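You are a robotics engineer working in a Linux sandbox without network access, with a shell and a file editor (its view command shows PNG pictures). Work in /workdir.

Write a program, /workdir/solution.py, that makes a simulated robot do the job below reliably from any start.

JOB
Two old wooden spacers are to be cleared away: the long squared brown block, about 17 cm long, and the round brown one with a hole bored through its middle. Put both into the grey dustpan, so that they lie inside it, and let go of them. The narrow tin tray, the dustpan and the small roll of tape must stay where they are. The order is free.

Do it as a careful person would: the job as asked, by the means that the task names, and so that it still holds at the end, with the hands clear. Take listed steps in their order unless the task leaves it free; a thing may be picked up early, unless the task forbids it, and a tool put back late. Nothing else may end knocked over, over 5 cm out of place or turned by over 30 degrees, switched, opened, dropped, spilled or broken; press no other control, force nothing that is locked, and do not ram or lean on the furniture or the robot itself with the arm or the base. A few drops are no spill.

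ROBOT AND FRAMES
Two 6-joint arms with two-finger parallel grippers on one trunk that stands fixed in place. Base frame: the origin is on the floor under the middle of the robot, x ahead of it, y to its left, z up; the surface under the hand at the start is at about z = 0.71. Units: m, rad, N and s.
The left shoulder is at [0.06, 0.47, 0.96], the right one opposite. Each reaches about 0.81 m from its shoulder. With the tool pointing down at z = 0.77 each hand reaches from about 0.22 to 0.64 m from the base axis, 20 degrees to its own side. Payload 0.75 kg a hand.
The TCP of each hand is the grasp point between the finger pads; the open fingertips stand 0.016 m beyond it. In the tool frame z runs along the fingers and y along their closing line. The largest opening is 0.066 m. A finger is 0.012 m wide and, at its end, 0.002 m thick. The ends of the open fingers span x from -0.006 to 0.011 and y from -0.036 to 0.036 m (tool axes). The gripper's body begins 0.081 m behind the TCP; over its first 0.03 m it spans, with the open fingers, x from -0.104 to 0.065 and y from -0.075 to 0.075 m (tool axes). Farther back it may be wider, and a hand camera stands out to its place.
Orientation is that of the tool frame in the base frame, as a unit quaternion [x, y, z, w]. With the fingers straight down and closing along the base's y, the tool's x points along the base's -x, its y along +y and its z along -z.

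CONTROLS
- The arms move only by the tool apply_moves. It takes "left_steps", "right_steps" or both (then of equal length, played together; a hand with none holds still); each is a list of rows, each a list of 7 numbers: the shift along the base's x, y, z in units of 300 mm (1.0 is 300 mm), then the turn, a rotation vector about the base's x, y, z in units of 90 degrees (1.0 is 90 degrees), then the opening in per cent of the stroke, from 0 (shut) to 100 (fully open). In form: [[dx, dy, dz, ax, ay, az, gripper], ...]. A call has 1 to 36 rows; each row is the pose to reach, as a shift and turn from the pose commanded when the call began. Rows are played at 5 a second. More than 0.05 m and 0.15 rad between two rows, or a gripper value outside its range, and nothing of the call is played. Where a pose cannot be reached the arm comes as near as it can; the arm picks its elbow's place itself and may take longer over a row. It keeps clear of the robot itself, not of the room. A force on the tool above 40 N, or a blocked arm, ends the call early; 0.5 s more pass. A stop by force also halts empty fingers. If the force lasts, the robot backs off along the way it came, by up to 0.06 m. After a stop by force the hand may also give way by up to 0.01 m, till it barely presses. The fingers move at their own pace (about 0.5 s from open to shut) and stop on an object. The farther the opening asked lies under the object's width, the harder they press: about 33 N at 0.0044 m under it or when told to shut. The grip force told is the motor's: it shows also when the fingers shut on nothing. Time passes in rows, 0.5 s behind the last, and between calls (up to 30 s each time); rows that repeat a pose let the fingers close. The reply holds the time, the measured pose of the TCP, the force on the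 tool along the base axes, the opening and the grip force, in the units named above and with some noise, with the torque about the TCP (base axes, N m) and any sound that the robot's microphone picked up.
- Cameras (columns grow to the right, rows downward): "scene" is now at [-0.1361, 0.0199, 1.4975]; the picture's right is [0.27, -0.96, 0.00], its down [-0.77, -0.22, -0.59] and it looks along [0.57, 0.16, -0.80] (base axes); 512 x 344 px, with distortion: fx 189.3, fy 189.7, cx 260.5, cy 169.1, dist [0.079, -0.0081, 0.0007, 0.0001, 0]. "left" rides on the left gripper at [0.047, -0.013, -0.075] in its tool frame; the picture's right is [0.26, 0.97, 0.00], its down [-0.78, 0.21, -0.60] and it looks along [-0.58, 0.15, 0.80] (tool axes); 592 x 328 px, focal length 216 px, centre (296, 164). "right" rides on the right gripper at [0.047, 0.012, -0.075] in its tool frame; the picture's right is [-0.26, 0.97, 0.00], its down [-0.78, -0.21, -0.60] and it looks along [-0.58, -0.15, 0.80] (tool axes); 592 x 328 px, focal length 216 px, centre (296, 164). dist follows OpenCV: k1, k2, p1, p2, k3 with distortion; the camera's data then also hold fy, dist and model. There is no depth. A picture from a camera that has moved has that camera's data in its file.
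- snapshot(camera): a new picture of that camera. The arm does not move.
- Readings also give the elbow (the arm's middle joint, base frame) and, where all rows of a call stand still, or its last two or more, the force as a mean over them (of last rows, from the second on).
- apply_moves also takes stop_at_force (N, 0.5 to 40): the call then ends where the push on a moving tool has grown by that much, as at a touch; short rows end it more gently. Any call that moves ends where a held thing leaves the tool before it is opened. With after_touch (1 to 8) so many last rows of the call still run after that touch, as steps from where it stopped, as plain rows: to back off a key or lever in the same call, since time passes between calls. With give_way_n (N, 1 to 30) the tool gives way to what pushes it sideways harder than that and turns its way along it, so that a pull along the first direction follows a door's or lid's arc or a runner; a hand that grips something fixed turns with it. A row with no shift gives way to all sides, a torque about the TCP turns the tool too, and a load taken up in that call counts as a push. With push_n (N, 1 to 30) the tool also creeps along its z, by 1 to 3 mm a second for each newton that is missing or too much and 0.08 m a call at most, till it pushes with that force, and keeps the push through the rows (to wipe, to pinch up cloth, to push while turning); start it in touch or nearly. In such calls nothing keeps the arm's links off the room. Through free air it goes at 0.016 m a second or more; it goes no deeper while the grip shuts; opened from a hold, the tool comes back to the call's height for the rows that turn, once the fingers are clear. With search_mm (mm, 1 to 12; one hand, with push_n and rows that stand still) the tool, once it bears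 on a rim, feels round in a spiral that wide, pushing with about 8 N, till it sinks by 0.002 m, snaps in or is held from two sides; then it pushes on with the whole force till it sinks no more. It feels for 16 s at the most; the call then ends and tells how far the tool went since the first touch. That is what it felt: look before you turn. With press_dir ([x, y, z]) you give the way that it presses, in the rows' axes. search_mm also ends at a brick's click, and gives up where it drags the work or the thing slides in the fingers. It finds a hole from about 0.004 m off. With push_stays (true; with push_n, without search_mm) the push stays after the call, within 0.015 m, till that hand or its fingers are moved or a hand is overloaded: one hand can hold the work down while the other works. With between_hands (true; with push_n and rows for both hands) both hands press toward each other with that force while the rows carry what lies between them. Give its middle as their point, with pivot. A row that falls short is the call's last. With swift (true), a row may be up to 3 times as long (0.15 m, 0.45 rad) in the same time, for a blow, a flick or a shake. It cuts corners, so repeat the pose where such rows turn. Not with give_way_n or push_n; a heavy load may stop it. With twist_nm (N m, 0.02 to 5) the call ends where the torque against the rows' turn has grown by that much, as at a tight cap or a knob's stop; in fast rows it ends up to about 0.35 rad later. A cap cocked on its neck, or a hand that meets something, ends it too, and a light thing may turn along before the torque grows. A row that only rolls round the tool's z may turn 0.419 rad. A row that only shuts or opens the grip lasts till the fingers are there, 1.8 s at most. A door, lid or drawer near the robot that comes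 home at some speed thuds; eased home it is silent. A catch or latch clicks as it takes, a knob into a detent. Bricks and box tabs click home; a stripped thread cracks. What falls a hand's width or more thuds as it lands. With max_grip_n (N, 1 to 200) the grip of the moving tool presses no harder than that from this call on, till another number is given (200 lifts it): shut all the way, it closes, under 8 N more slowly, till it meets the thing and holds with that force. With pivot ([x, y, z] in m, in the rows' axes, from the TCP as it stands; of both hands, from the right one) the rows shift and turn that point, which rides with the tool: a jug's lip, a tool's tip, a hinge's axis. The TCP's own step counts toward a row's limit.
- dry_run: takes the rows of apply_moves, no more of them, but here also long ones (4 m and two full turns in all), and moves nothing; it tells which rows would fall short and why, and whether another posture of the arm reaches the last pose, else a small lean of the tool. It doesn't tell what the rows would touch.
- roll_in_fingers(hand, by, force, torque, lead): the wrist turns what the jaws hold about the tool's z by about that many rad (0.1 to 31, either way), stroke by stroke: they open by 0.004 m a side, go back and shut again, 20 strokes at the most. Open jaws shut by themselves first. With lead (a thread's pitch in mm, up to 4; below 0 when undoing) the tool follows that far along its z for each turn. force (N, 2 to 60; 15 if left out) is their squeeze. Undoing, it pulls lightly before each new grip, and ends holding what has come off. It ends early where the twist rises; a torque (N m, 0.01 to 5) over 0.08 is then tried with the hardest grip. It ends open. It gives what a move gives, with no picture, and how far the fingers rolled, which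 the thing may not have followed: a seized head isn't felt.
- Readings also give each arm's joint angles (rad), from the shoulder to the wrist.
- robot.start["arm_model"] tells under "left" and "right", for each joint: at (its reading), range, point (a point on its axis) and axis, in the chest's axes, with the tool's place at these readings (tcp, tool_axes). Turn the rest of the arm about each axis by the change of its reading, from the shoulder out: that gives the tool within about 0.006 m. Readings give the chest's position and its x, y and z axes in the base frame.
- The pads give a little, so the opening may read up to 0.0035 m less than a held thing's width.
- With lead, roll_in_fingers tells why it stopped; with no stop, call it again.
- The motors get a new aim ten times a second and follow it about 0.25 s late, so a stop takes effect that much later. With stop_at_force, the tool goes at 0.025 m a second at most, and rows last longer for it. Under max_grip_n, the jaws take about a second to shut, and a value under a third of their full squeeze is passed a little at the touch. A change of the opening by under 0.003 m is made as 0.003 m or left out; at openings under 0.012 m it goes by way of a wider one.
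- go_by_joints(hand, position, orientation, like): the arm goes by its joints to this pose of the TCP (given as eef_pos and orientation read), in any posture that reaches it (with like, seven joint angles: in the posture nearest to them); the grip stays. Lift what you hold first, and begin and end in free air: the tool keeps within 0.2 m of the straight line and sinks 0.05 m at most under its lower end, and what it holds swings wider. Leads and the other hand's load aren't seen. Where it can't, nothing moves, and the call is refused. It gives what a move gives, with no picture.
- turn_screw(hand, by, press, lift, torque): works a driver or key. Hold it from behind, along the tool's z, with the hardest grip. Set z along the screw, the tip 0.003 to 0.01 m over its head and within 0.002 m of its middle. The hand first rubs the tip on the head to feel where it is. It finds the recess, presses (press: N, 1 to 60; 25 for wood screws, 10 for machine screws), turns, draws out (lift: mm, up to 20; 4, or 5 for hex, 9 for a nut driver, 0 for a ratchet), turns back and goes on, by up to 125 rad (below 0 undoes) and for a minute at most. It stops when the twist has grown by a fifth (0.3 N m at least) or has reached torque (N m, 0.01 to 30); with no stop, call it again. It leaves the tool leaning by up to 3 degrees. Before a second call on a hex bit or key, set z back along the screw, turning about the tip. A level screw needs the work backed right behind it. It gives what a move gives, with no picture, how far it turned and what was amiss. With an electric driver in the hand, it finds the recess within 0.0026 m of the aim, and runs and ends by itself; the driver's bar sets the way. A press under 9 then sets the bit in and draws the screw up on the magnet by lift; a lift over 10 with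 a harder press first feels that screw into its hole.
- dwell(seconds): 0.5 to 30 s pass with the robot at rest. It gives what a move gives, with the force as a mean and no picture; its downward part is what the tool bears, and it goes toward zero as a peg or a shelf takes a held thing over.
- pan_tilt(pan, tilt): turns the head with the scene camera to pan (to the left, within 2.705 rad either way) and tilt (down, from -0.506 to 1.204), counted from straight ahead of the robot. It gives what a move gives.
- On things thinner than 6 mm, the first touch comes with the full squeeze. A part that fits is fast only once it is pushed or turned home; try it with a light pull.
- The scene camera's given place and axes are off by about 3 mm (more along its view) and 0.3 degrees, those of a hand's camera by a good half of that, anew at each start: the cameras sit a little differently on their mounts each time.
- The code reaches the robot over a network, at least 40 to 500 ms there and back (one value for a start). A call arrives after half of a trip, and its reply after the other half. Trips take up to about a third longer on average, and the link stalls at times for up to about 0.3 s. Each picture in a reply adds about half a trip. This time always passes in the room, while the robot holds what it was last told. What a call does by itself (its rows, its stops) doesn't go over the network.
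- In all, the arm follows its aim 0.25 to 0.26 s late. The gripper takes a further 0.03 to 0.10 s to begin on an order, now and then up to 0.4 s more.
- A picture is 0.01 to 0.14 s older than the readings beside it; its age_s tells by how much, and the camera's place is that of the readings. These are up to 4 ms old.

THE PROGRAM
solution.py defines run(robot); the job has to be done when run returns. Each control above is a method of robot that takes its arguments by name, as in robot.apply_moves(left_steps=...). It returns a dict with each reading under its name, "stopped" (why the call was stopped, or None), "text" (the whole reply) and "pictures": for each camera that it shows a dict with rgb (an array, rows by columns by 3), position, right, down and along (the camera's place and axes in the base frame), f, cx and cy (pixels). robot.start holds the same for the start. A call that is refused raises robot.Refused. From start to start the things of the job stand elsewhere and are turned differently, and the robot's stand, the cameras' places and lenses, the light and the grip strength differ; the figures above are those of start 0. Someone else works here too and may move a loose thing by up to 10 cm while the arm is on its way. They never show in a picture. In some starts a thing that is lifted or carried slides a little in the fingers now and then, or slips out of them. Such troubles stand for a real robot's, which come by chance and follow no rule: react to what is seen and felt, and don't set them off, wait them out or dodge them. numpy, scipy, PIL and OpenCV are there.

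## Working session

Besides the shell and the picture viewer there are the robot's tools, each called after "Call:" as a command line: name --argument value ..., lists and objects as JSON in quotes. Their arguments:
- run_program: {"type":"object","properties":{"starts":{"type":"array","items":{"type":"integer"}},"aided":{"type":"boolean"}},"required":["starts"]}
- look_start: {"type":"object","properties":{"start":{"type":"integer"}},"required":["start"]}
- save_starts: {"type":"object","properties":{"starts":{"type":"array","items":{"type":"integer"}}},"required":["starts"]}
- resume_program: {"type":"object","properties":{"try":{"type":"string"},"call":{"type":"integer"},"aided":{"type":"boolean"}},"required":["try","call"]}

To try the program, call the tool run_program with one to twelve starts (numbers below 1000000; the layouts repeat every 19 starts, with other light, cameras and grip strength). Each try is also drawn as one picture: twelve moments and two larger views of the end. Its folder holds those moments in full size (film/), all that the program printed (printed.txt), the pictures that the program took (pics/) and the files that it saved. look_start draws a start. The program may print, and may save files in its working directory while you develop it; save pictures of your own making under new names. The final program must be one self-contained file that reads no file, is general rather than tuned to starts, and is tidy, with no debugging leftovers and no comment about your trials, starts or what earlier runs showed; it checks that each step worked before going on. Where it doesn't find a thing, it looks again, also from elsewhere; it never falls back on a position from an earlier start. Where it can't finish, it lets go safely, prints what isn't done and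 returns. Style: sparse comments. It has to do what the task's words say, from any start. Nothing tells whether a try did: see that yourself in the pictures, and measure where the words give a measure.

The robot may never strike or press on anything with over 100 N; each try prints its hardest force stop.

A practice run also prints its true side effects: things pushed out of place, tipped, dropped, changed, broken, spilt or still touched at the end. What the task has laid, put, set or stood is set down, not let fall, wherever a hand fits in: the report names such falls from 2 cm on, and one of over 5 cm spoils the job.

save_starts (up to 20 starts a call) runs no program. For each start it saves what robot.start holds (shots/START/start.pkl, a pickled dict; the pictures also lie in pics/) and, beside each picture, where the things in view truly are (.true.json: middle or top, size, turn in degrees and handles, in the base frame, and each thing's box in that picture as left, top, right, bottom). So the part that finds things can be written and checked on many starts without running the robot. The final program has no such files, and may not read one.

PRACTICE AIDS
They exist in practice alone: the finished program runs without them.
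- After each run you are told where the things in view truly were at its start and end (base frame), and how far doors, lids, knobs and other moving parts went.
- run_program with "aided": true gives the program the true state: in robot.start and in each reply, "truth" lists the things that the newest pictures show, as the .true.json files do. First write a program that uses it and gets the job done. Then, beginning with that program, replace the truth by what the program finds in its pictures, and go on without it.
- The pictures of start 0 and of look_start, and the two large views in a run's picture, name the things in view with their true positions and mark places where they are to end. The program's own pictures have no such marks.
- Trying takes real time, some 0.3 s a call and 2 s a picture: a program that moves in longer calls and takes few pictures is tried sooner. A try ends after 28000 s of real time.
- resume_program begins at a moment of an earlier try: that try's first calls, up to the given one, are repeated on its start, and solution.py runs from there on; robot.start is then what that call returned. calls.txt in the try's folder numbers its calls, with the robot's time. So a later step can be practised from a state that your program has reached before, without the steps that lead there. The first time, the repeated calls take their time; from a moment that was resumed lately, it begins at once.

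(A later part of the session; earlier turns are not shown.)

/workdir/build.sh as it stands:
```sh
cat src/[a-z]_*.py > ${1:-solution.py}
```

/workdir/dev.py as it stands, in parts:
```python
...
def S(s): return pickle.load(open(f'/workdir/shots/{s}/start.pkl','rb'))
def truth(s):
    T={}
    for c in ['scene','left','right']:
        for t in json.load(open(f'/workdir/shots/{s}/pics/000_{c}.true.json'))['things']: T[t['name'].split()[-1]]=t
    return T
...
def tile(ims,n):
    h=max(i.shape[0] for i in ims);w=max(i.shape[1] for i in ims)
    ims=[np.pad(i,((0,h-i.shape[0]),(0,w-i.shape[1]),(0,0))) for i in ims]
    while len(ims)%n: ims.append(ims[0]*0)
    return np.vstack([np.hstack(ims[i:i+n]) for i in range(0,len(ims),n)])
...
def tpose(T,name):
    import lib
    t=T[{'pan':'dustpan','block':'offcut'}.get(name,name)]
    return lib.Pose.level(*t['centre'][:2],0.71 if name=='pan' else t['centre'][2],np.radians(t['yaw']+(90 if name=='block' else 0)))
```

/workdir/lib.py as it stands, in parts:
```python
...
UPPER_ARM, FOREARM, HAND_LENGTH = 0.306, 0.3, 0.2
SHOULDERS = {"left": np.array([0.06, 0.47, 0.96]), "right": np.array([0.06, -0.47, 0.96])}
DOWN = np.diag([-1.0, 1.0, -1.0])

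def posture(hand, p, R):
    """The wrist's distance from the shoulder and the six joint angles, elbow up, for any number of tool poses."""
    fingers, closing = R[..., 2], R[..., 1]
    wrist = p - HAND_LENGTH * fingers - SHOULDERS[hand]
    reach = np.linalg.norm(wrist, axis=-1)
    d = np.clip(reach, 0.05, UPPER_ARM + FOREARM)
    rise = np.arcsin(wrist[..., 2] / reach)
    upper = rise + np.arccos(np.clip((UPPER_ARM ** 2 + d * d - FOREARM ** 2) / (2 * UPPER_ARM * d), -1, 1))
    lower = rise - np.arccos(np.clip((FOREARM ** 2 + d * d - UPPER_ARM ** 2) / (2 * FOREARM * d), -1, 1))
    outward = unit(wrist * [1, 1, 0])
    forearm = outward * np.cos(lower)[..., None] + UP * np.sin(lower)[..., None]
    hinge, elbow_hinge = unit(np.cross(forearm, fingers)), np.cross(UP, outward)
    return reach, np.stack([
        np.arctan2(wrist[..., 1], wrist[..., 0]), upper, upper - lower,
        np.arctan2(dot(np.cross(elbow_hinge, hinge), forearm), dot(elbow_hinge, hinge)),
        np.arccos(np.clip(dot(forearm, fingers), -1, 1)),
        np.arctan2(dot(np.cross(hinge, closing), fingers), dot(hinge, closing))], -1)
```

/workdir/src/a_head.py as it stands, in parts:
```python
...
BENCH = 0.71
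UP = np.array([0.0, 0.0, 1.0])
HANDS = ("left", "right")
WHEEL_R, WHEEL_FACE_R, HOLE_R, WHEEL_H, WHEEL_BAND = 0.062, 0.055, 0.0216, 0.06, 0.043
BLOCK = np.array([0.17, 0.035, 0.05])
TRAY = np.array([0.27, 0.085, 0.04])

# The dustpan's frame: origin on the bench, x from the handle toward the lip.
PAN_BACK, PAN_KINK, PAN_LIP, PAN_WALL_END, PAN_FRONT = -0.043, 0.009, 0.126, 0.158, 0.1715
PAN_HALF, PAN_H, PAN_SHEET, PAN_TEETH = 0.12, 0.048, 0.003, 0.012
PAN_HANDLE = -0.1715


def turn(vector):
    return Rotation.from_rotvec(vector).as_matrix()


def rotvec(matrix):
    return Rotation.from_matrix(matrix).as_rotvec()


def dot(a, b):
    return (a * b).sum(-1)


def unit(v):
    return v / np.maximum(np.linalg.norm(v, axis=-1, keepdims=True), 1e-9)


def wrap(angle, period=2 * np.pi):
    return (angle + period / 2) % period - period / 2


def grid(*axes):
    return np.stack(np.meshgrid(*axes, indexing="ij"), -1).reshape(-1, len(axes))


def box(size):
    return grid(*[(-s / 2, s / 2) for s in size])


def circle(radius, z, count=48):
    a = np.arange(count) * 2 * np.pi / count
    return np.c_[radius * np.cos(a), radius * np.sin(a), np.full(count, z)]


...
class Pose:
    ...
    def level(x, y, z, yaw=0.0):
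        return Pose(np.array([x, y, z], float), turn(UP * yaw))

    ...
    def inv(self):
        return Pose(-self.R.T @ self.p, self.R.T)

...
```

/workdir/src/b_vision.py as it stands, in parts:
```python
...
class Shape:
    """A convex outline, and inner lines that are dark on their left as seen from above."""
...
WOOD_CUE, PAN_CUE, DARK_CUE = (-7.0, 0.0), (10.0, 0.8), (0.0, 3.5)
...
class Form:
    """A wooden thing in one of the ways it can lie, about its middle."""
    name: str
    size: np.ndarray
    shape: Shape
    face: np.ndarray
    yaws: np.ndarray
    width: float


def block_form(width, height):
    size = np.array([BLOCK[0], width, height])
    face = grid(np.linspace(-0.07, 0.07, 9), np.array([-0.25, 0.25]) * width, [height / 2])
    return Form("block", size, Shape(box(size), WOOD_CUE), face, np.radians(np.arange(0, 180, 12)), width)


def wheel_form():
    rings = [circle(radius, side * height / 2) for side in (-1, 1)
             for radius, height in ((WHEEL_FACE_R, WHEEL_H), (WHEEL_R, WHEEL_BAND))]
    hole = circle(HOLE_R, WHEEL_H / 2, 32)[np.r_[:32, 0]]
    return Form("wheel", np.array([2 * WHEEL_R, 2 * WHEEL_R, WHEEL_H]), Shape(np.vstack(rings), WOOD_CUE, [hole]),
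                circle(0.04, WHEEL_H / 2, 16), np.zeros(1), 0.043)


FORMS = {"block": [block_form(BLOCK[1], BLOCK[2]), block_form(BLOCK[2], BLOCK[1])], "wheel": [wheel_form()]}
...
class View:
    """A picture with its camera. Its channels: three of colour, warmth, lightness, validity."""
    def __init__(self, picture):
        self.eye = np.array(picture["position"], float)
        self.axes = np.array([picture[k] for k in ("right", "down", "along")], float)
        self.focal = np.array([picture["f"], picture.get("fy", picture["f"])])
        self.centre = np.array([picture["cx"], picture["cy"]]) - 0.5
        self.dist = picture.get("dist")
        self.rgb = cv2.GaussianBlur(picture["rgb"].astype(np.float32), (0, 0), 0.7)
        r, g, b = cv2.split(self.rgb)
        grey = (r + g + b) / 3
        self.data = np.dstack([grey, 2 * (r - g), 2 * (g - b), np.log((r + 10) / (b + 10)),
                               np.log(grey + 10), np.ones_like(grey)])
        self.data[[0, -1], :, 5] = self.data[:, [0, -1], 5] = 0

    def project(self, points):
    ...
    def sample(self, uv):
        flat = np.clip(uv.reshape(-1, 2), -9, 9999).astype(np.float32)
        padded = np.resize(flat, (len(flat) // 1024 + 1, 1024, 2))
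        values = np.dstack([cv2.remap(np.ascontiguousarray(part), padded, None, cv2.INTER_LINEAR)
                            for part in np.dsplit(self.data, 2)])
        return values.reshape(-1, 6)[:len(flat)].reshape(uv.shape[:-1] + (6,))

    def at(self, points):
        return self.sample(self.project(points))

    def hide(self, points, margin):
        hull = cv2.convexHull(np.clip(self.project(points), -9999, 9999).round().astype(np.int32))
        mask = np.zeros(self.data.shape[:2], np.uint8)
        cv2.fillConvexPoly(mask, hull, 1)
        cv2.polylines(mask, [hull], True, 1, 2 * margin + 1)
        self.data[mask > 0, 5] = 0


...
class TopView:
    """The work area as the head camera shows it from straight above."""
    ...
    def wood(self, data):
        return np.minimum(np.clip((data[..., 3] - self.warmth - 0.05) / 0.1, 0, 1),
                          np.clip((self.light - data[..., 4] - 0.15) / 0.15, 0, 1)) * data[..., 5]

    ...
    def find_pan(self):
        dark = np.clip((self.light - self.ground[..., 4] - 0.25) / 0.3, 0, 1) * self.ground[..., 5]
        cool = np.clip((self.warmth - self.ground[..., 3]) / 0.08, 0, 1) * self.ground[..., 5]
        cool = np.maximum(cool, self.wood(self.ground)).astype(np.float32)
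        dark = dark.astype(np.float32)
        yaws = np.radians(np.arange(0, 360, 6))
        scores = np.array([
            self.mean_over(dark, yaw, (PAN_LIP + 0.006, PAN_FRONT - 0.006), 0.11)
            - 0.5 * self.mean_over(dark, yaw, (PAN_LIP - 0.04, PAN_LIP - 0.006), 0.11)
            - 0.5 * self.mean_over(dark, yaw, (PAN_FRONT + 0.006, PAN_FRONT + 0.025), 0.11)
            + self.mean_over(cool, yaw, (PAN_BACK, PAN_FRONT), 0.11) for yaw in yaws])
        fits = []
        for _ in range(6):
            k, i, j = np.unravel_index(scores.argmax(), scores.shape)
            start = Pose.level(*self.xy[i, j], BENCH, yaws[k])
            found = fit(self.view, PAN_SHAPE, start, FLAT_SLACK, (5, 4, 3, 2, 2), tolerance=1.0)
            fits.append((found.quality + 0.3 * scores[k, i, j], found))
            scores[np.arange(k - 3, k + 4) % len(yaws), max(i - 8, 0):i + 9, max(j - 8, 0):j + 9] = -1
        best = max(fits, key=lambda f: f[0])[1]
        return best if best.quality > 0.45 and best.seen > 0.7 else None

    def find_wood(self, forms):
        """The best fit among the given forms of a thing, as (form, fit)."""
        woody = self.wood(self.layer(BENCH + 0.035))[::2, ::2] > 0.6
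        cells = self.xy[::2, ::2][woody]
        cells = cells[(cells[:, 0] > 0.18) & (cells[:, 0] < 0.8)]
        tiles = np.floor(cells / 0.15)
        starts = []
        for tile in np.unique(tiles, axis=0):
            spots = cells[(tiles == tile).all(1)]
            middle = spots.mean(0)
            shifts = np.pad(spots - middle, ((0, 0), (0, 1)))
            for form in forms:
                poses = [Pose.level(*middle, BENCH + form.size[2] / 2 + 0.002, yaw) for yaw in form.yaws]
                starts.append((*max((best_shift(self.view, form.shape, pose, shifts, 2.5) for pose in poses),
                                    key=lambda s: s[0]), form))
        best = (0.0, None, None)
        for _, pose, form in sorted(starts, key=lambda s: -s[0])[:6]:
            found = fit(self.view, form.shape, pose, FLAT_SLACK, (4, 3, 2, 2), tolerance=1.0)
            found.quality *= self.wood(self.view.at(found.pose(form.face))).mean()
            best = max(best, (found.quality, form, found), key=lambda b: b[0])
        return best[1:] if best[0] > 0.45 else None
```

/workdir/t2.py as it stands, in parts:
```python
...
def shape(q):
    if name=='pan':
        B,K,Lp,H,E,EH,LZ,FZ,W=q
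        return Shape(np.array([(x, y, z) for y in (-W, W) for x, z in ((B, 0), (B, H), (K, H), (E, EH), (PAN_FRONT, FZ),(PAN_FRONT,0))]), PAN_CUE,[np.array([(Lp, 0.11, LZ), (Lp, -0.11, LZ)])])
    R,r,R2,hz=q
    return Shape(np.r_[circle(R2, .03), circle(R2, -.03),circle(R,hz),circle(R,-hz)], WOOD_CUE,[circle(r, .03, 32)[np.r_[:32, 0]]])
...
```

```bash
cd /workdir; python3 - <<'E'
s=open('src/b_vision.py').read()
s=s.replace('''        self.data = np.dstack([grey, 2 * (r - g), 2 * (g - b), np.log((r + 10) / (b + 10)),
                               np.log(grey + 10), np.ones_like(grey)])
        self.data[[0, -1], :, 5] = self.data[:, [0, -1], 5] = 0
''','''        self.colour = np.dstack([grey, 2 * (r - g), 2 * (g - b)])
        self.tone = np.dstack([np.log((r + 10) / (b + 10)), np.log(grey + 10), np.ones_like(grey)])
''')
s=s.replace('''        values = np.dstack([cv2.remap(np.ascontiguousarray(part), padded, None, cv2.INTER_LINEAR)
                            for part in np.dsplit(self.data, 2)])
''','''        values = np.dstack([cv2.remap(part, padded, None, cv2.INTER_LINEAR) for part in (self.colour, self.tone)])
''').replace("np.zeros(self.data.shape[:2]","np.zeros(self.tone.shape[:2]").replace("self.data[mask > 0, 5] = 0","self.tone[mask > 0, 2] = 0")
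s=s.replace("found.quality *= self.wood(self.view.at(found.pose(form.face))).mean()","found.quality *= self.wood(self.view.at(found.pose(form.face))).mean() * (1 if form is forms[0] else 0.7)")
s+='''    def bare(self, radius):
        """Places with nothing but bench within the radius."""
        tone = cv2.GaussianBlur(self.ground[..., 3:], (0, 0), 1.0)
        plain = (np.abs(tone[..., 1] - self.light) < 0.35) & (np.abs(tone[..., 0] - self.warmth) < 0.12)
        room = cv2.distanceTransform((plain & (tone[..., 2] > 0.99)).astype(np.uint8), cv2.DIST_L2, 5)
        return self.xy[::2, ::2][room[::2, ::2] * self.CELL > radius]

'''
s=s.replace("else None\n\n    def bare","else None\n\n    def bare")
open('src/b_vision.py','w').write(s)
E
cat > src/d_plan.py <<'E'

def over(value, limit, scale):
    return (np.maximum(value - limit, 0) / scale) ** 2


def posture_cost(hand, p, R):
    reach, q = posture(hand, p, R)
    twist, bend, roll = np.abs(q[..., 3]), q[..., 4], np.abs(q[..., 5])
    cost = (over(reach, 0.54, 0.035) + over(0.26, reach, 0.04) + over(0.7, bend, 0.3)
            + over(twist, 0.5, 0.8) + over(roll, 1.2, 2.0))
    nearest = (R[..., 0, :] @ gripper_points(MAX_OPENING).T).min(-1) + p[..., 0]
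    allowed = (reach < MAX_REACH) & (bend > 0.25) & (bend < 2.05) & (roll < 2.85) & (nearest > ROBOT_FRONT)
    return np.where(allowed, cost, np.inf)


def route(hand, start, goal, load=np.zeros((0, 3))):
    """Poses from start to goal that turn the way the wrist can go and keep the load off the robot."""
    short = wrap(np.arctan2(*goal.R[1::-1, 1]) - np.arctan2(*start.R[1::-1, 1]))
    options = []
    for swing in (short, short - np.copysign(2 * np.pi, short)):
        rest = rotvec(turn(-UP * swing) @ goal.R @ start.R.T)
        count = 2 + int(max(np.linalg.norm(goal.p - start.p) / 0.024, (abs(swing) + np.linalg.norm(rest)) / 0.085))
        t = np.linspace(0, 1, count + 1)[:, None]
        t = t * t * (3 - 2 * t)
        R = turn(t * UP * swing) @ turn(t * rest) @ start.R
        sway = R[:, :, 2] - (1 - t) * start.R[:, 2] - t * goal.R[:, 2]
        p = (1 - t) * start.p + t * goal.p + HAND_LENGTH * sway * [1, 1, 0]
        nearest = (R[:, 0] @ np.r_[gripper_points(MAX_OPENING), load].T).min(1) + p[:, 0]
        p[:, 0] += np.maximum(min(ROBOT_FRONT, nearest[0], nearest[-1]) - nearest, 0)
        jump = np.abs(np.diff(posture(hand, p, R)[1][:, 5])).max()
        options.append((jump > np.pi, [Pose(*pose) for pose in zip(p[1:], R[1:])]))
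    return min(options, key=lambda option: option[0])[1]


# ---------------------------------------------------------------- planning

@dataclass
class Thing:
    form: Form
    pose: Pose

    def distance(self, points):
        q = np.abs(self.pose.inv()(points))
        if self.form.name == "wheel":
            return np.maximum(np.hypot(q[..., 0], q[..., 1]) - WHEEL_R, q[..., 2] - WHEEL_H / 2)
        return (q - self.form.size / 2).max(-1)


@dataclass
class Pan:
    pose: Pose

    def distance(self, points):
        x, y, z = np.moveaxis(self.pose.inv()(points), -1, 0)
        y = np.abs(y)
        height = np.interp(x, (PAN_KINK, PAN_WALL_END), (PAN_H, 0.004))
        side = np.max([y - PAN_HALF, PAN_HALF - PAN_SHEET - y, PAN_BACK - x, x - PAN_WALL_END, z - height], 0)
        back = np.max([y - PAN_HALF, PAN_BACK - x, x - PAN_BACK - PAN_TEETH, z - PAN_H], 0)
        handle = np.max([y - 0.013, PAN_HANDLE - x, x - PAN_BACK, z - PAN_HANDLE_H], 0)
        return np.min([side, back, handle], 0)

    def holds(self, thing):
        local = self.pose.inv() @ thing.pose
        x, y, _ = local(thing.form.shape.corners).T
        return (x.min() > PAN_BACK - 0.006 and x.max() < PAN_FRONT and np.abs(y).max() < PAN_HALF + 0.004
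                and local.p[0] < PAN_LIP - 0.035)


@dataclass
class Grip:
    """The tool in the frame of the thing, and the opening for getting on and off."""
    tool: Pose
    opening: float
    cost: float


def grips(form):
    wheel = form.name == "wheel"
    found = []
    for degrees in range(-24, 25, 6) if wheel else range(-30, 31, 10):
        tilt = np.radians(degrees)
        R = turn([0, -tilt, 0]) @ DOWN
        depth = min(0.028, form.size[2] - 0.009) - (0.004 * abs(degrees) / 24 if wheel else 0)
        for offset in (-0.04, 0.04) if wheel else (-0.02, -0.01, 0.0, 0.01, 0.02):
            x, y = (1.09 * depth * np.tan(tilt), offset) if wheel else (offset + 0.4 * depth * np.tan(tilt), 0)
            tool = Pose(np.array([x, y, form.size[2] / 2 - depth]) - FINGERTIP * R[:, 2], R)
            cost = (degrees / 17) ** 2 if wheel else (degrees / 25) ** 2 + (offset / 0.022) ** 2
            found.append(Grip(tool, min(form.width + (0.023 if wheel else 0.017), MAX_OPENING), cost))
    return found


def risk(obstacles, points):
    gap = np.min([obstacle.distance(points).min(-1) for obstacle in obstacles], 0)
    return np.where(gap > -0.002, 10 * np.exp(-gap / 0.005), np.inf)


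def carried(p, R, points):
    return p[:, None] + points @ R.transpose(0, 2, 1)


def turns(form):
    return np.radians(np.arange(0, 360, 10 if form.name == "wheel" else 180))


def plan_pick(hand, thing, grip, obstacles):
    """The cheapest way of laying the grip on the thing: its cost, and the thing's pose turned to suit."""
    R = thing.pose.R @ turn(turns(thing.form)[:, None] * UP)
    p, tool_R = thing.pose.p + R @ grip.tool.p, R @ grip.tool.R
    cost = np.max([posture_cost(hand, p + shift, tool_R) for shift in (0, UP * CARRY, -0.07 * tool_R[..., 2])], 0)
    cost += np.minimum(risk(obstacles, carried(p, tool_R, gripper_points(grip.opening))), 20)
    return cost.min(), Pose(thing.pose.p, R[cost.argmin()])


class Spots:
    """Places for a thing in a frame on the bench, each in every turn, level or leaning for reach."""

    def __init__(self, form, frame, places, obstacles, in_pan):
        self.form, self.frame, self.obstacles, self.in_pan = form, frame, obstacles, in_pan
        self.slide = frame.R[:, 0] * (0.012 if in_pan and form.name == "block" else 0.0)
        self.floor = BENCH + (PAN_SHEET if in_pan else 0.0)
        p = frame(np.c_[places[:, :2], np.full(len(places), form.size[2] / 2 + PAN_SHEET)])
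        R = frame.R @ turn(places[:, 2:] * UP)
        cost = risk(obstacles, carried(p + self.slide, R, form.skin))
        if in_pan:
            cost += over(frame.inv()(carried(p, R, form.skin))[..., 0].max(1), PAN_LIP - 0.01, 0.025)
        keep = np.isfinite(cost)
        spins = turn(turns(form)[:, None] * UP)
        self.p, self.cost = np.repeat(p[keep], len(spins), 0), np.repeat(cost[keep], len(spins))
        self.R = (R[keep, None] @ spins).reshape(-1, 3, 3)
        self.leaning = {hand: self.lean(hand) for hand in HANDS}

    def lean(self, hand):
        axes = [unit(np.cross(self.p - SHOULDERS[hand], UP))]
        if self.form.name == "block":
            axes.append(self.R[..., 0] * np.sign(dot(self.R[..., 0], axes[0]))[:, None])
        leans = [(axes[0], 0)] + list(itertools.product(axes, (4, 8, 12)))
        R = np.concatenate([turn(axis * np.radians(degrees)) @ self.R for axis, degrees in leans])
        height = (R[:, 2] @ self.form.shape.corners.T).max(1)
        p = np.c_[np.tile(self.p[:, :2], (len(leans), 1)), self.floor + height]
        cost = np.concatenate([self.cost + (degrees / 9) ** 2 for _, degrees in leans])
        return p, R, cost + over(height, self.form.size[2] / 2, 0.012)

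    def best(self, hand, grip, near=None):
        """The cheapest place for a thing held so: its cost and the thing's pose there."""
        p, R, cost = self.leaning[hand]
        tool_p, tool_R = p + R @ grip.tool.p, R @ grip.tool.R
        cost = cost + np.maximum(posture_cost(hand, tool_p, tool_R),
                                 posture_cost(hand, tool_p + self.slide + UP * CARRY, tool_R))
        if near is not None:
            cost += 0.5 * (3 - dot(tool_R, near.R).sum(-1))
        good = np.argsort(cost)[:400]
        cost = cost[good] + risk(self.obstacles, carried(tool_p[good], tool_R[good], gripper_points(grip.opening)))
        if not np.isfinite(cost).any():
            return np.inf, None
        return cost.min(), Pose(p[good[cost.argmin()]], R[good[cost.argmin()]])


def pan_spots(form, pan, others, side=0):
    if form.name == "wheel":
        places = grid(np.arange(0.038, 0.085, 0.007), np.arange(-0.042, 0.043, 0.006), [0])
    else:
        x = PAN_BACK + PAN_TEETH + 0.004 + BLOCK[0] / 2
        ys = np.array([0.074, 0.08] if side else [0.062, 0.068, 0.074, 0.08, 0.086]) - (form.width - BLOCK[1]) / 3
        places = grid([x], side * ys if side else np.r_[ys, -ys], np.radians([-5, 0, 5]))
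    return Spots(form, pan.pose, places, [pan] + others, True)


@dataclass
class Move:
    cost: float
    hand: str = None
    thing: Thing = None
    grip: Grip = None
    spots: Spots = None
    goal: Pose = None


def plan_move(thing, spots, hands=HANDS):
    best = Move(np.inf)
    for hand, grip in itertools.product(hands, sorted(grips(thing.form), key=lambda g: g.cost)):
        cost, pose = plan_pick(hand, thing, grip, spots.obstacles)
        if cost + grip.cost < best.cost:
            more, goal = spots.best(hand, grip)
            if cost + grip.cost + more < best.cost:
                best = Move(cost + grip.cost + more, hand, Thing(thing.form, pose), grip, spots, goal)
    return best


def plan_delivery(thing, spots, bare):
    """The next move of a thing: into the pan, or to where the other hand can take it on."""
    best = plan_move(thing, spots)
    if best.cost < RELAY_COST or not len(bare):
        return best
    farthest = np.max([np.linalg.norm(bare - s[:2], axis=1) for s in SHOULDERS.values()], 0)
    p = np.c_[bare, np.full(len(bare), BENCH + 0.003)]
    inside = (np.abs(spots.frame.inv()(p)[:, :2] - [0.064, 0]) < [0.19, 0.2]).all(1)
    room = np.min([obstacle.distance(p) for obstacle in spots.obstacles], 0) - thing.form.size[0] / 2
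    cost = np.where(inside | (room < 0.02), np.inf, over(farthest, 0.5, 0.04) + over(0.05, room, 0.025))
    if np.isinf(cost.min()):
        return best
    places = grid(*bare[cost.argmin(), :, None], thing.form.yaws)
    halfway = Spots(thing.form, Pose.level(0, 0, BENCH), places, spots.obstacles, False)
    for giver, taker in (HANDS, HANDS[::-1]):
        first = plan_move(thing, halfway, [giver])
        if first.cost + RELAY_COST < best.cost:
            second = plan_move(Thing(thing.form, Pose.level(*first.goal.p, first.goal.yaw)), spots, [taker])
            if first.cost + second.cost + RELAY_COST < best.cost:
                best = replace(first, cost=first.cost + second.cost + RELAY_COST)
    return best


def plan_next(pan, block, wheel, bare):
    """The block goes in first, along a side wall, on the side that suits both things best."""
    def wheel_beside(placed):
        return plan_delivery(wheel, pan_spots(wheel.form, pan, [placed]), bare)

    if pan.holds(wheel):
        move = plan_delivery(block, pan_spots(block.form, pan, [wheel]), bare)
        if move.cost < MAX_COST:
            return move
        return plan_move(wheel, pan_spots(wheel.form, pan, [block], side=1))
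    if pan.holds(block):
        move = wheel_beside(block)
        if move.cost < MAX_COST:
            return move
    options = []
    for side in (-1, 1):
        spots = pan_spots(block.form, pan, [wheel], side)
        move = plan_delivery(block, spots, bare)
        if np.isfinite(move.cost):
            middle = spots.p.mean(0)
            later = wheel_beside(Thing(block.form, Pose.level(*middle, pan.pose.yaw)))
            options.append((move.cost + min(later.cost, 2 * MAX_COST), move))
    return min(options, key=lambda option: option[0])[1] if options else Move(np.inf)

E
python3 - <<'E'
s=open('/workdir/src/a_head.py').read()
s=s.replace("PAN_HANDLE = -0.1715\n","""PAN_HANDLE, PAN_HANDLE_H = -0.1715, 0.064

MAX_OPENING, FINGERTIP = 0.066, 0.016
MAX_REACH = 0.595
ROBOT_FRONT = 0.2
CARRY = 0.09
RELAY_COST, MAX_COST = 2.0, 14.0
""").replace("TRAY = np.array([0.27, 0.085, 0.04])\n","")
open('/workdir/src/a_head.py','w').write(s)
s=open('/workdir/src/b_vision.py').read()
s=s.replace("    face: np.ndarray\n","    face: np.ndarray\n    skin: np.ndarray\n")
s=s.replace('''    return Form("block", size, Shape(box(size), WOOD_CUE), face, np.radians''','''    skin = grid(np.linspace(-0.5, 0.5, 13), (-0.5, 0.5), (-0.4, 0.3)) * size
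    return Form("block", size, Shape(box(size), WOOD_CUE), face, skin, np.radians''')
s=s.replace("circle(0.04, WHEEL_H / 2, 16), np.zeros(1)","circle(0.04, WHEEL_H / 2, 16), circle(WHEEL_R, -WHEEL_BAND / 2, 32), np.zeros(1)")
open('/workdir/src/b_vision.py','w').write(s)
s=open('/workdir/src/c_arm.py').read()
s=s.replace("def posture(",'''def gripper_points(opening):
    """Points on the outside of the fingers, their rail and the cameras, in the tool frame."""
    z = np.array([0.016, 0.004, -0.008, -0.02, -0.035, -0.048])
    half = np.interp(-z, (-0.016, 0.035, 0.048), (0.006, 0.021, 0.03))
    outer = opening / 2 + np.interp(-z, (-0.016, 0.035), (0.002, 0.026))
    return np.vstack([np.c_[sx * half, sy * outer, z] for sx in (-1, 1) for sy in (-1, 1)]
                     + [grid((-0.02, 0.02), (-0.075, 0.075), [-0.078]), grid((0.05, 0.065), (-0.022, 0.022), [-0.074]),
                        grid((-0.075, -0.105), (-0.022, 0.022), [-0.095]), grid([-0.12], (-0.022, 0.022), [-0.115])])


def posture(''')
open('/workdir/src/c_arm.py','w').write(s)
E
sh build.sh lib.py; cat > t4.py <<'E'
from dev import *
from lib import *
import time,sys
np.set_printoptions(precision=3,suppress=True,linewidth=200)
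def show(m,pan):
    if m.hand is None: return 'NONE'
    t=m.goal@m.grip.tool;pk=m.thing.pose@m.grip.tool;r,q=posture(m.hand,t.p,t.R);r0,q0=posture(m.hand,pk.p,pk.R);l=pan.pose.inv()@m.goal
    return '%s %s c=%.1f tilt %d off %s lean %.0f reach %.3f>%.3f bend %.1f>%.1f roll %.1f>%.1f at %s'%(m.thing.form.name,m.hand[0],m.cost,round(np.degrees(np.arcsin(m.grip.tool.R[0,2]))),m.grip.tool.p[:2],np.degrees(np.arccos(min(1,m.goal.R[2,2]))),r0,r,q0[4],q[4],q0[5],q[5],l.p[:2] if m.spots.in_pan else 'RELAY %s'%m.goal.p[:2])
if __name__=='__main__':
  for s in range(19):
    T=truth(s);tv=TopView(View(S(s)['pictures']['scene']));bare=tv.bare(0.07)
    pan=Pan(tpose(T,'pan'));th={k:Thing(FORMS[k][0],tpose(T,k)) for k in FORMS};t0=time.time()
    for i in range(4):
        if all(pan.holds(t) for t in th.values()): break
        m=plan_next(pan,th['block'],th['wheel'],bare);print(s,show(m,pan),'%.1fs'%(time.time()-t0))
        if m.hand is None: break
        th[m.thing.form.name]=Thing(m.thing.form,Pose.level(*m.goal.p[:2],0.743,m.goal.yaw))
E
python3 t4.py
```

```text
0 block r c=3.7 tilt 10 off [-0.001  0.   ] lean 0 reach 0.392>0.548 bend 0.5>0.9 roll 0.6>0.5 at [0.058 0.074] 2.9s
0 wheel l c=3.4 tilt 0 off [0.   0.04] lean 0 reach 0.366>0.497 bend 0.6>1.0 roll 1.3>-1.0 at RELAY [0.31 0.  ] 3.8s
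0 wheel r c=1.4 tilt 12 off [0.003 0.04 ] lean 4 reach 0.523>0.552 bend 0.9>0.9 roll 0.8>-0.9 at [ 0.066 -0.03 ] 4.5s
1 block r c=3.1 tilt 0 off [0. 0.] lean 0 reach 0.394>0.483 bend 0.7>0.9 roll 0.1>0.5 at [0.058 0.074] 2.3s
1 wheel r c=2.0 tilt 18 off [0.004 0.04 ] lean 0 reach 0.564>0.471 bend 0.9>0.7 roll -0.7>-1.2 at [ 0.059 -0.03 ] 2.9s
2 block r c=3.1 tilt 0 off [0. 0.] lean 0 reach 0.405>0.528 bend 0.7>1.0 roll 0.3>1.3 at [0.058 0.074] 1.6s
2 wheel l c=1.7 tilt 12 off [ 0.003 -0.04 ] lean 4 reach 0.376>0.558 bend 0.7>1.0 roll -1.9>1.0 at [ 0.066 -0.03 ] 1.9s
3 block r c=3.5 tilt 0 off [0. 0.] lean 0 reach 0.398>0.547 bend 0.7>1.1 roll 0.2>-0.7 at [0.058 0.074] 2.4s
3 wheel l c=4.2 tilt 24 off [0.005 0.04 ] lean 4 reach 0.380>0.573 bend 0.7>0.8 roll 2.1>-0.7 at [ 0.066 -0.024] 3.0s
4 block r c=3.1 tilt 0 off [0. 0.] lean 0 reach 0.444>0.500 bend 0.8>0.9 roll 0.5>-1.0 at [ 0.058 -0.074] 1.3s
4 wheel l c=2.8 tilt 18 off [0.004 0.04 ] lean 4 reach 0.349>0.563 bend 0.6>0.8 roll 2.0>-0.4 at [0.052 0.024] 1.6s
5 block r c=4.4 tilt 10 off [-0.001  0.   ] lean 4 reach 0.402>0.546 bend 0.5>0.9 roll 0.6>0.8 at [ 0.058 -0.074] 0.9s
5 wheel l c=0.6 tilt -6 off [-0.001  0.04 ] lean 0 reach 0.298>0.543 bend 0.6>1.2 roll 0.5>-0.2 at [0.052 0.03 ] 1.1s
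6 block r c=6.9 tilt 10 off [-0.021  0.   ] lean 8 reach 0.432>0.586 bend 0.6>1.1 roll 0.6>1.0 at [0.058 0.074] 0.7s
6 wheel l c=0.1 tilt 0 off [ 0.   -0.04] lean 0 reach 0.499>0.532 bend 1.0>1.1 roll 1.1>1.1 at [ 0.059 -0.03 ] 0.8s
7 block r c=6.5 tilt -30 off [-0.008  0.   ] lean 4 reach 0.494>0.553 bend 1.4>0.6 roll 0.2>-2.2 at [ 0.058 -0.074] 1.7s
7 wheel l c=3.7 tilt 24 off [0.005 0.04 ] lean 4 reach 0.359>0.568 bend 0.7>0.7 roll 2.2>-0.3 at [0.052 0.03 ] 2.2s
8 block r c=5.8 tilt -20 off [0.001 0.   ] lean 4 reach 0.418>0.555 bend 1.0>0.7 roll 0.2>2.7 at [0.058 0.074] 1.0s
8 wheel l c=1.8 tilt 12 off [0.003 0.04 ] lean 4 reach 0.408>0.561 bend 0.7>0.9 roll 1.6>-0.7 at [ 0.059 -0.024] 1.3s
9 block r c=8.9 tilt -30 off [0.002 0.   ] lean 8 reach 0.516>0.576 bend 1.4>0.5 roll 0.2>2.8 at [ 0.058 -0.074] 1.9s
9 wheel l c=0.9 tilt 6 off [0.001 0.04 ] lean 4 reach 0.377>0.550 bend 0.7>1.0 roll 1.7>-1.0 at [0.059 0.03 ] 2.1s
10 block r c=4.1 tilt -10 off [0.001 0.   ] lean 4 reach 0.373>0.524 bend 0.8>0.8 roll 0.3>2.3 at [0.058 0.074] 1.4s
10 wheel l c=1.2 tilt -6 off [-0.001 -0.04 ] lean 4 reach 0.356>0.554 bend 0.7>1.1 roll -0.5>1.8 at [ 0.066 -0.03 ] 1.6s
11 block r c=3.6 tilt 0 off [0. 0.] lean 0 reach 0.390>0.549 bend 0.7>1.1 roll -0.0>-0.7 at [0.058 0.074] 2.1s
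11 wheel l c=4.1 tilt 0 off [ 0.   -0.04] lean 0 reach 0.431>0.513 bend 0.8>1.0 roll 1.1>0.6 at RELAY [0.32 0.  ] 2.8s
11 wheel r c=2.1 tilt 18 off [0.004 0.04 ] lean 4 reach 0.524>0.556 bend 0.8>0.8 roll 1.0>0.4 at [ 0.052 -0.03 ] 4.0s
12 block r c=3.4 tilt 0 off [0. 0.] lean 0 reach 0.338>0.428 bend 0.6>0.8 roll 0.3>1.2 at [0.058 0.074] 1.2s
12 wheel l c=0.1 tilt 0 off [ 0.   -0.04] lean 0 reach 0.478>0.532 bend 0.9>1.1 roll -1.1>1.2 at [ 0.059 -0.03 ] 1.3s
13 block r c=3.1 tilt 0 off [0. 0.] lean 0 reach 0.390>0.531 bend 0.7>1.0 roll -0.0>-0.3 at [ 0.058 -0.074] 1.9s
13 wheel l c=2.1 tilt 0 off [0.   0.04] lean 0 reach 0.456>0.497 bend 0.8>1.0 roll -0.3>-1.0 at RELAY [0.31 0.  ] 2.4s
13 wheel r c=0.1 tilt 0 off [ 0.   -0.04] lean 0 reach 0.506>0.533 bend 1.0>1.1 roll 0.7>1.1 at [0.059 0.03 ] 2.8s
14 block r c=3.3 tilt 10 off [-0.001  0.   ] lean 0 reach 0.455>0.546 bend 0.7>1.0 roll 0.6>-0.8 at [ 0.058 -0.074] 1.9s
14 wheel l c=7.1 tilt 0 off [ 0.   -0.04] lean 0 reach 0.453>0.454 bend 0.8>0.8 roll 1.2>-0.4 at RELAY [0.35 0.14] 2.4s
14 wheel r c=5.1 tilt 24 off [ 0.005 -0.04 ] lean 4 reach 0.590>0.543 bend 1.0>0.7 roll 0.7>0.9 at [0.059 0.03 ] 3.0s
15 block r c=5.9 tilt -20 off [0.001 0.   ] lean 4 reach 0.464>0.561 bend 1.2>0.8 roll 0.1>2.3 at [0.058 0.074] 1.7s
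15 wheel l c=8.3 tilt 0 off [0.   0.04] lean 0 reach 0.384>0.497 bend 0.7>1.0 roll 1.2>-1.0 at RELAY [0.31 0.  ] 2.3s
15 wheel r c=6.3 tilt 24 off [ 0.005 -0.04 ] lean 8 reach 0.503>0.579 bend 0.7>0.7 roll -1.1>-0.0 at [ 0.045 -0.018] 3.2s
16 block r c=10.4 tilt 30 off [-0.002  0.   ] lean 8 reach 0.382>0.564 bend 0.3>0.5 roll 1.6>-0.1 at [0.058 0.074] 1.3s
16 wheel l c=1.8 tilt 12 off [0.003 0.04 ] lean 4 reach 0.403>0.560 bend 0.7>0.9 roll 1.6>-0.6 at [ 0.059 -0.024] 1.7s
17 block r c=3.3 tilt 0 off [0. 0.] lean 0 reach 0.361>0.543 bend 0.6>1.1 roll 0.4>-1.3 at [0.058 0.074] 1.3s
17 wheel l c=0.6 tilt 0 off [0.   0.04] lean 4 reach 0.459>0.548 bend 0.8>1.1 roll 1.1>-1.5 at [ 0.059 -0.03 ] 1.5s
18 block r c=3.1 tilt 0 off [0. 0.] lean 0 reach 0.452>0.520 bend 0.8>1.0 roll 0.2>0.9 at [ 0.058 -0.074] 2.0s
18 wheel l c=4.5 tilt 24 off [0.005 0.04 ] lean 4 reach 0.378>0.579 bend 0.7>0.8 roll 2.0>-0.3 at [0.052 0.03 ] 2.6s
```

```bash
cd /workdir; ls; cat build.sh; cat src/a_head.py; cat src/c_arm.py
```

```text
build.sh
dev.py
lib.py
pics
runs
shots
solution.py
src
start0
t1.py
t2.py
t3.py
t4.py
tab.py
cat src/[a-z]_*.py > ${1:-solution.py}
"""Puts the long wooden block and the bored wooden wheel into the dustpan."""
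import itertools
from dataclasses import dataclass, field, replace

import cv2
import numpy as np
from scipy.spatial import ConvexHull
from scipy.spatial.transform import Rotation

BENCH = 0.71
UP = np.array([0.0, 0.0, 1.0])
HANDS = ("left", "right")

WHEEL_R, WHEEL_FACE_R, HOLE_R, WHEEL_H, WHEEL_BAND = 0.062, 0.055, 0.0216, 0.06, 0.043
BLOCK = np.array([0.17, 0.035, 0.05])

# The dustpan's frame: origin on the bench, x from the handle toward the lip.
PAN_BACK, PAN_KINK, PAN_LIP, PAN_WALL_END, PAN_FRONT = -0.043, 0.009, 0.126, 0.158, 0.1715
PAN_HALF, PAN_H, PAN_SHEET, PAN_TEETH = 0.12, 0.048, 0.003, 0.012
PAN_HANDLE, PAN_HANDLE_H = -0.1715, 0.064

MAX_OPENING, FINGERTIP = 0.066, 0.016
MAX_REACH = 0.595
ROBOT_FRONT = 0.2
CARRY = 0.09
RELAY_COST, MAX_COST = 2.0, 14.0


def turn(vector):
    return Rotation.from_rotvec(vector).as_matrix()


def rotvec(matrix):
    return Rotation.from_matrix(matrix).as_rotvec()


def dot(a, b):
    return (a * b).sum(-1)


def unit(v):
    return v / np.maximum(np.linalg.norm(v, axis=-1, keepdims=True), 1e-9)


def wrap(angle, period=2 * np.pi):
    return (angle + period / 2) % period - period / 2


def grid(*axes):
    return np.stack(np.meshgrid(*axes, indexing="ij"), -1).reshape(-1, len(axes))


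def box(size):
    return grid(*[(-s / 2, s / 2) for s in size])


def circle(radius, z, count=48):
    a = np.arange(count) * 2 * np.pi / count
    return np.c_[radius * np.cos(a), radius * np.sin(a), np.full(count, z)]


@dataclass
class Pose:
    p: np.ndarray
    R: np.ndarray

    @staticmethod
    def level(x, y, z, yaw=0.0):
        return Pose(np.array([x, y, z], float), turn(UP * yaw))

    @property
    def yaw(self):
        return np.arctan2(self.R[1, 0], self.R[0, 0])

    def __call__(self, points):
        return np.asarray(points) @ self.R.T + self.p

    def __matmul__(self, other):
        return Pose(self(other.p), self.R @ other.R)

    def inv(self):
        return Pose(-self.R.T @ self.p, self.R.T)

    def moved(self, shift, spin=(0.0, 0.0, 0.0)):
        return Pose(self.p + shift, turn(spin) @ self.R)

    def to(self, other):
        """The shift and the rotation vector that lead to the other pose."""
        return other.p - self.p, rotvec(other.R @ self.R.T)


# ---------------------------------------------------------------- the arms' geometry

UPPER_ARM, FOREARM, HAND_LENGTH = 0.306, 0.3, 0.2
SHOULDERS = {"left": np.array([0.06, 0.47, 0.96]), "right": np.array([0.06, -0.47, 0.96])}
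DOWN = np.diag([-1.0, 1.0, -1.0])


def gripper_points(opening):
    """Points on the outside of the fingers, their rail and the cameras, in the tool frame."""
    z = np.array([0.016, 0.004, -0.008, -0.02, -0.035, -0.048])
    half = np.interp(-z, (-0.016, 0.035, 0.048), (0.006, 0.021, 0.03))
    outer = opening / 2 + np.interp(-z, (-0.016, 0.035), (0.002, 0.026))
    return np.vstack([np.c_[sx * half, sy * outer, z] for sx in (-1, 1) for sy in (-1, 1)]
                     + [grid((-0.02, 0.02), (-0.075, 0.075), [-0.078]), grid((0.05, 0.065), (-0.022, 0.022), [-0.074]),
                        grid((-0.075, -0.105), (-0.022, 0.022), [-0.095]), grid([-0.12], (-0.022, 0.022), [-0.115])])


def posture(hand, p, R):
    """The wrist's distance from the shoulder and the six joint angles, elbow up, for any number of tool poses."""
    fingers, closing = R[..., 2], R[..., 1]
    wrist = p - HAND_LENGTH * fingers - SHOULDERS[hand]
    reach = np.linalg.norm(wrist, axis=-1)
    d = np.clip(reach, 0.05, UPPER_ARM + FOREARM)
    rise = np.arcsin(wrist[..., 2] / reach)
    upper = rise + np.arccos(np.clip((UPPER_ARM ** 2 + d * d - FOREARM ** 2) / (2 * UPPER_ARM * d), -1, 1))
    lower = rise - np.arccos(np.clip((FOREARM ** 2 + d * d - UPPER_ARM ** 2) / (2 * FOREARM * d), -1, 1))
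    outward = unit(wrist * [1, 1, 0])
    forearm = outward * np.cos(lower)[..., None] + UP * np.sin(lower)[..., None]
    hinge, elbow_hinge = unit(np.cross(forearm, fingers)), np.cross(UP, outward)
    return reach, np.stack([
        np.arctan2(wrist[..., 1], wrist[..., 0]), upper, upper - lower,
        np.arctan2(dot(np.cross(elbow_hinge, hinge), forearm), dot(elbow_hinge, hinge)),
        np.arccos(np.clip(dot(forearm, fingers), -1, 1)),
        np.arctan2(dot(np.cross(hinge, closing), fingers), dot(hinge, closing))], -1)
```

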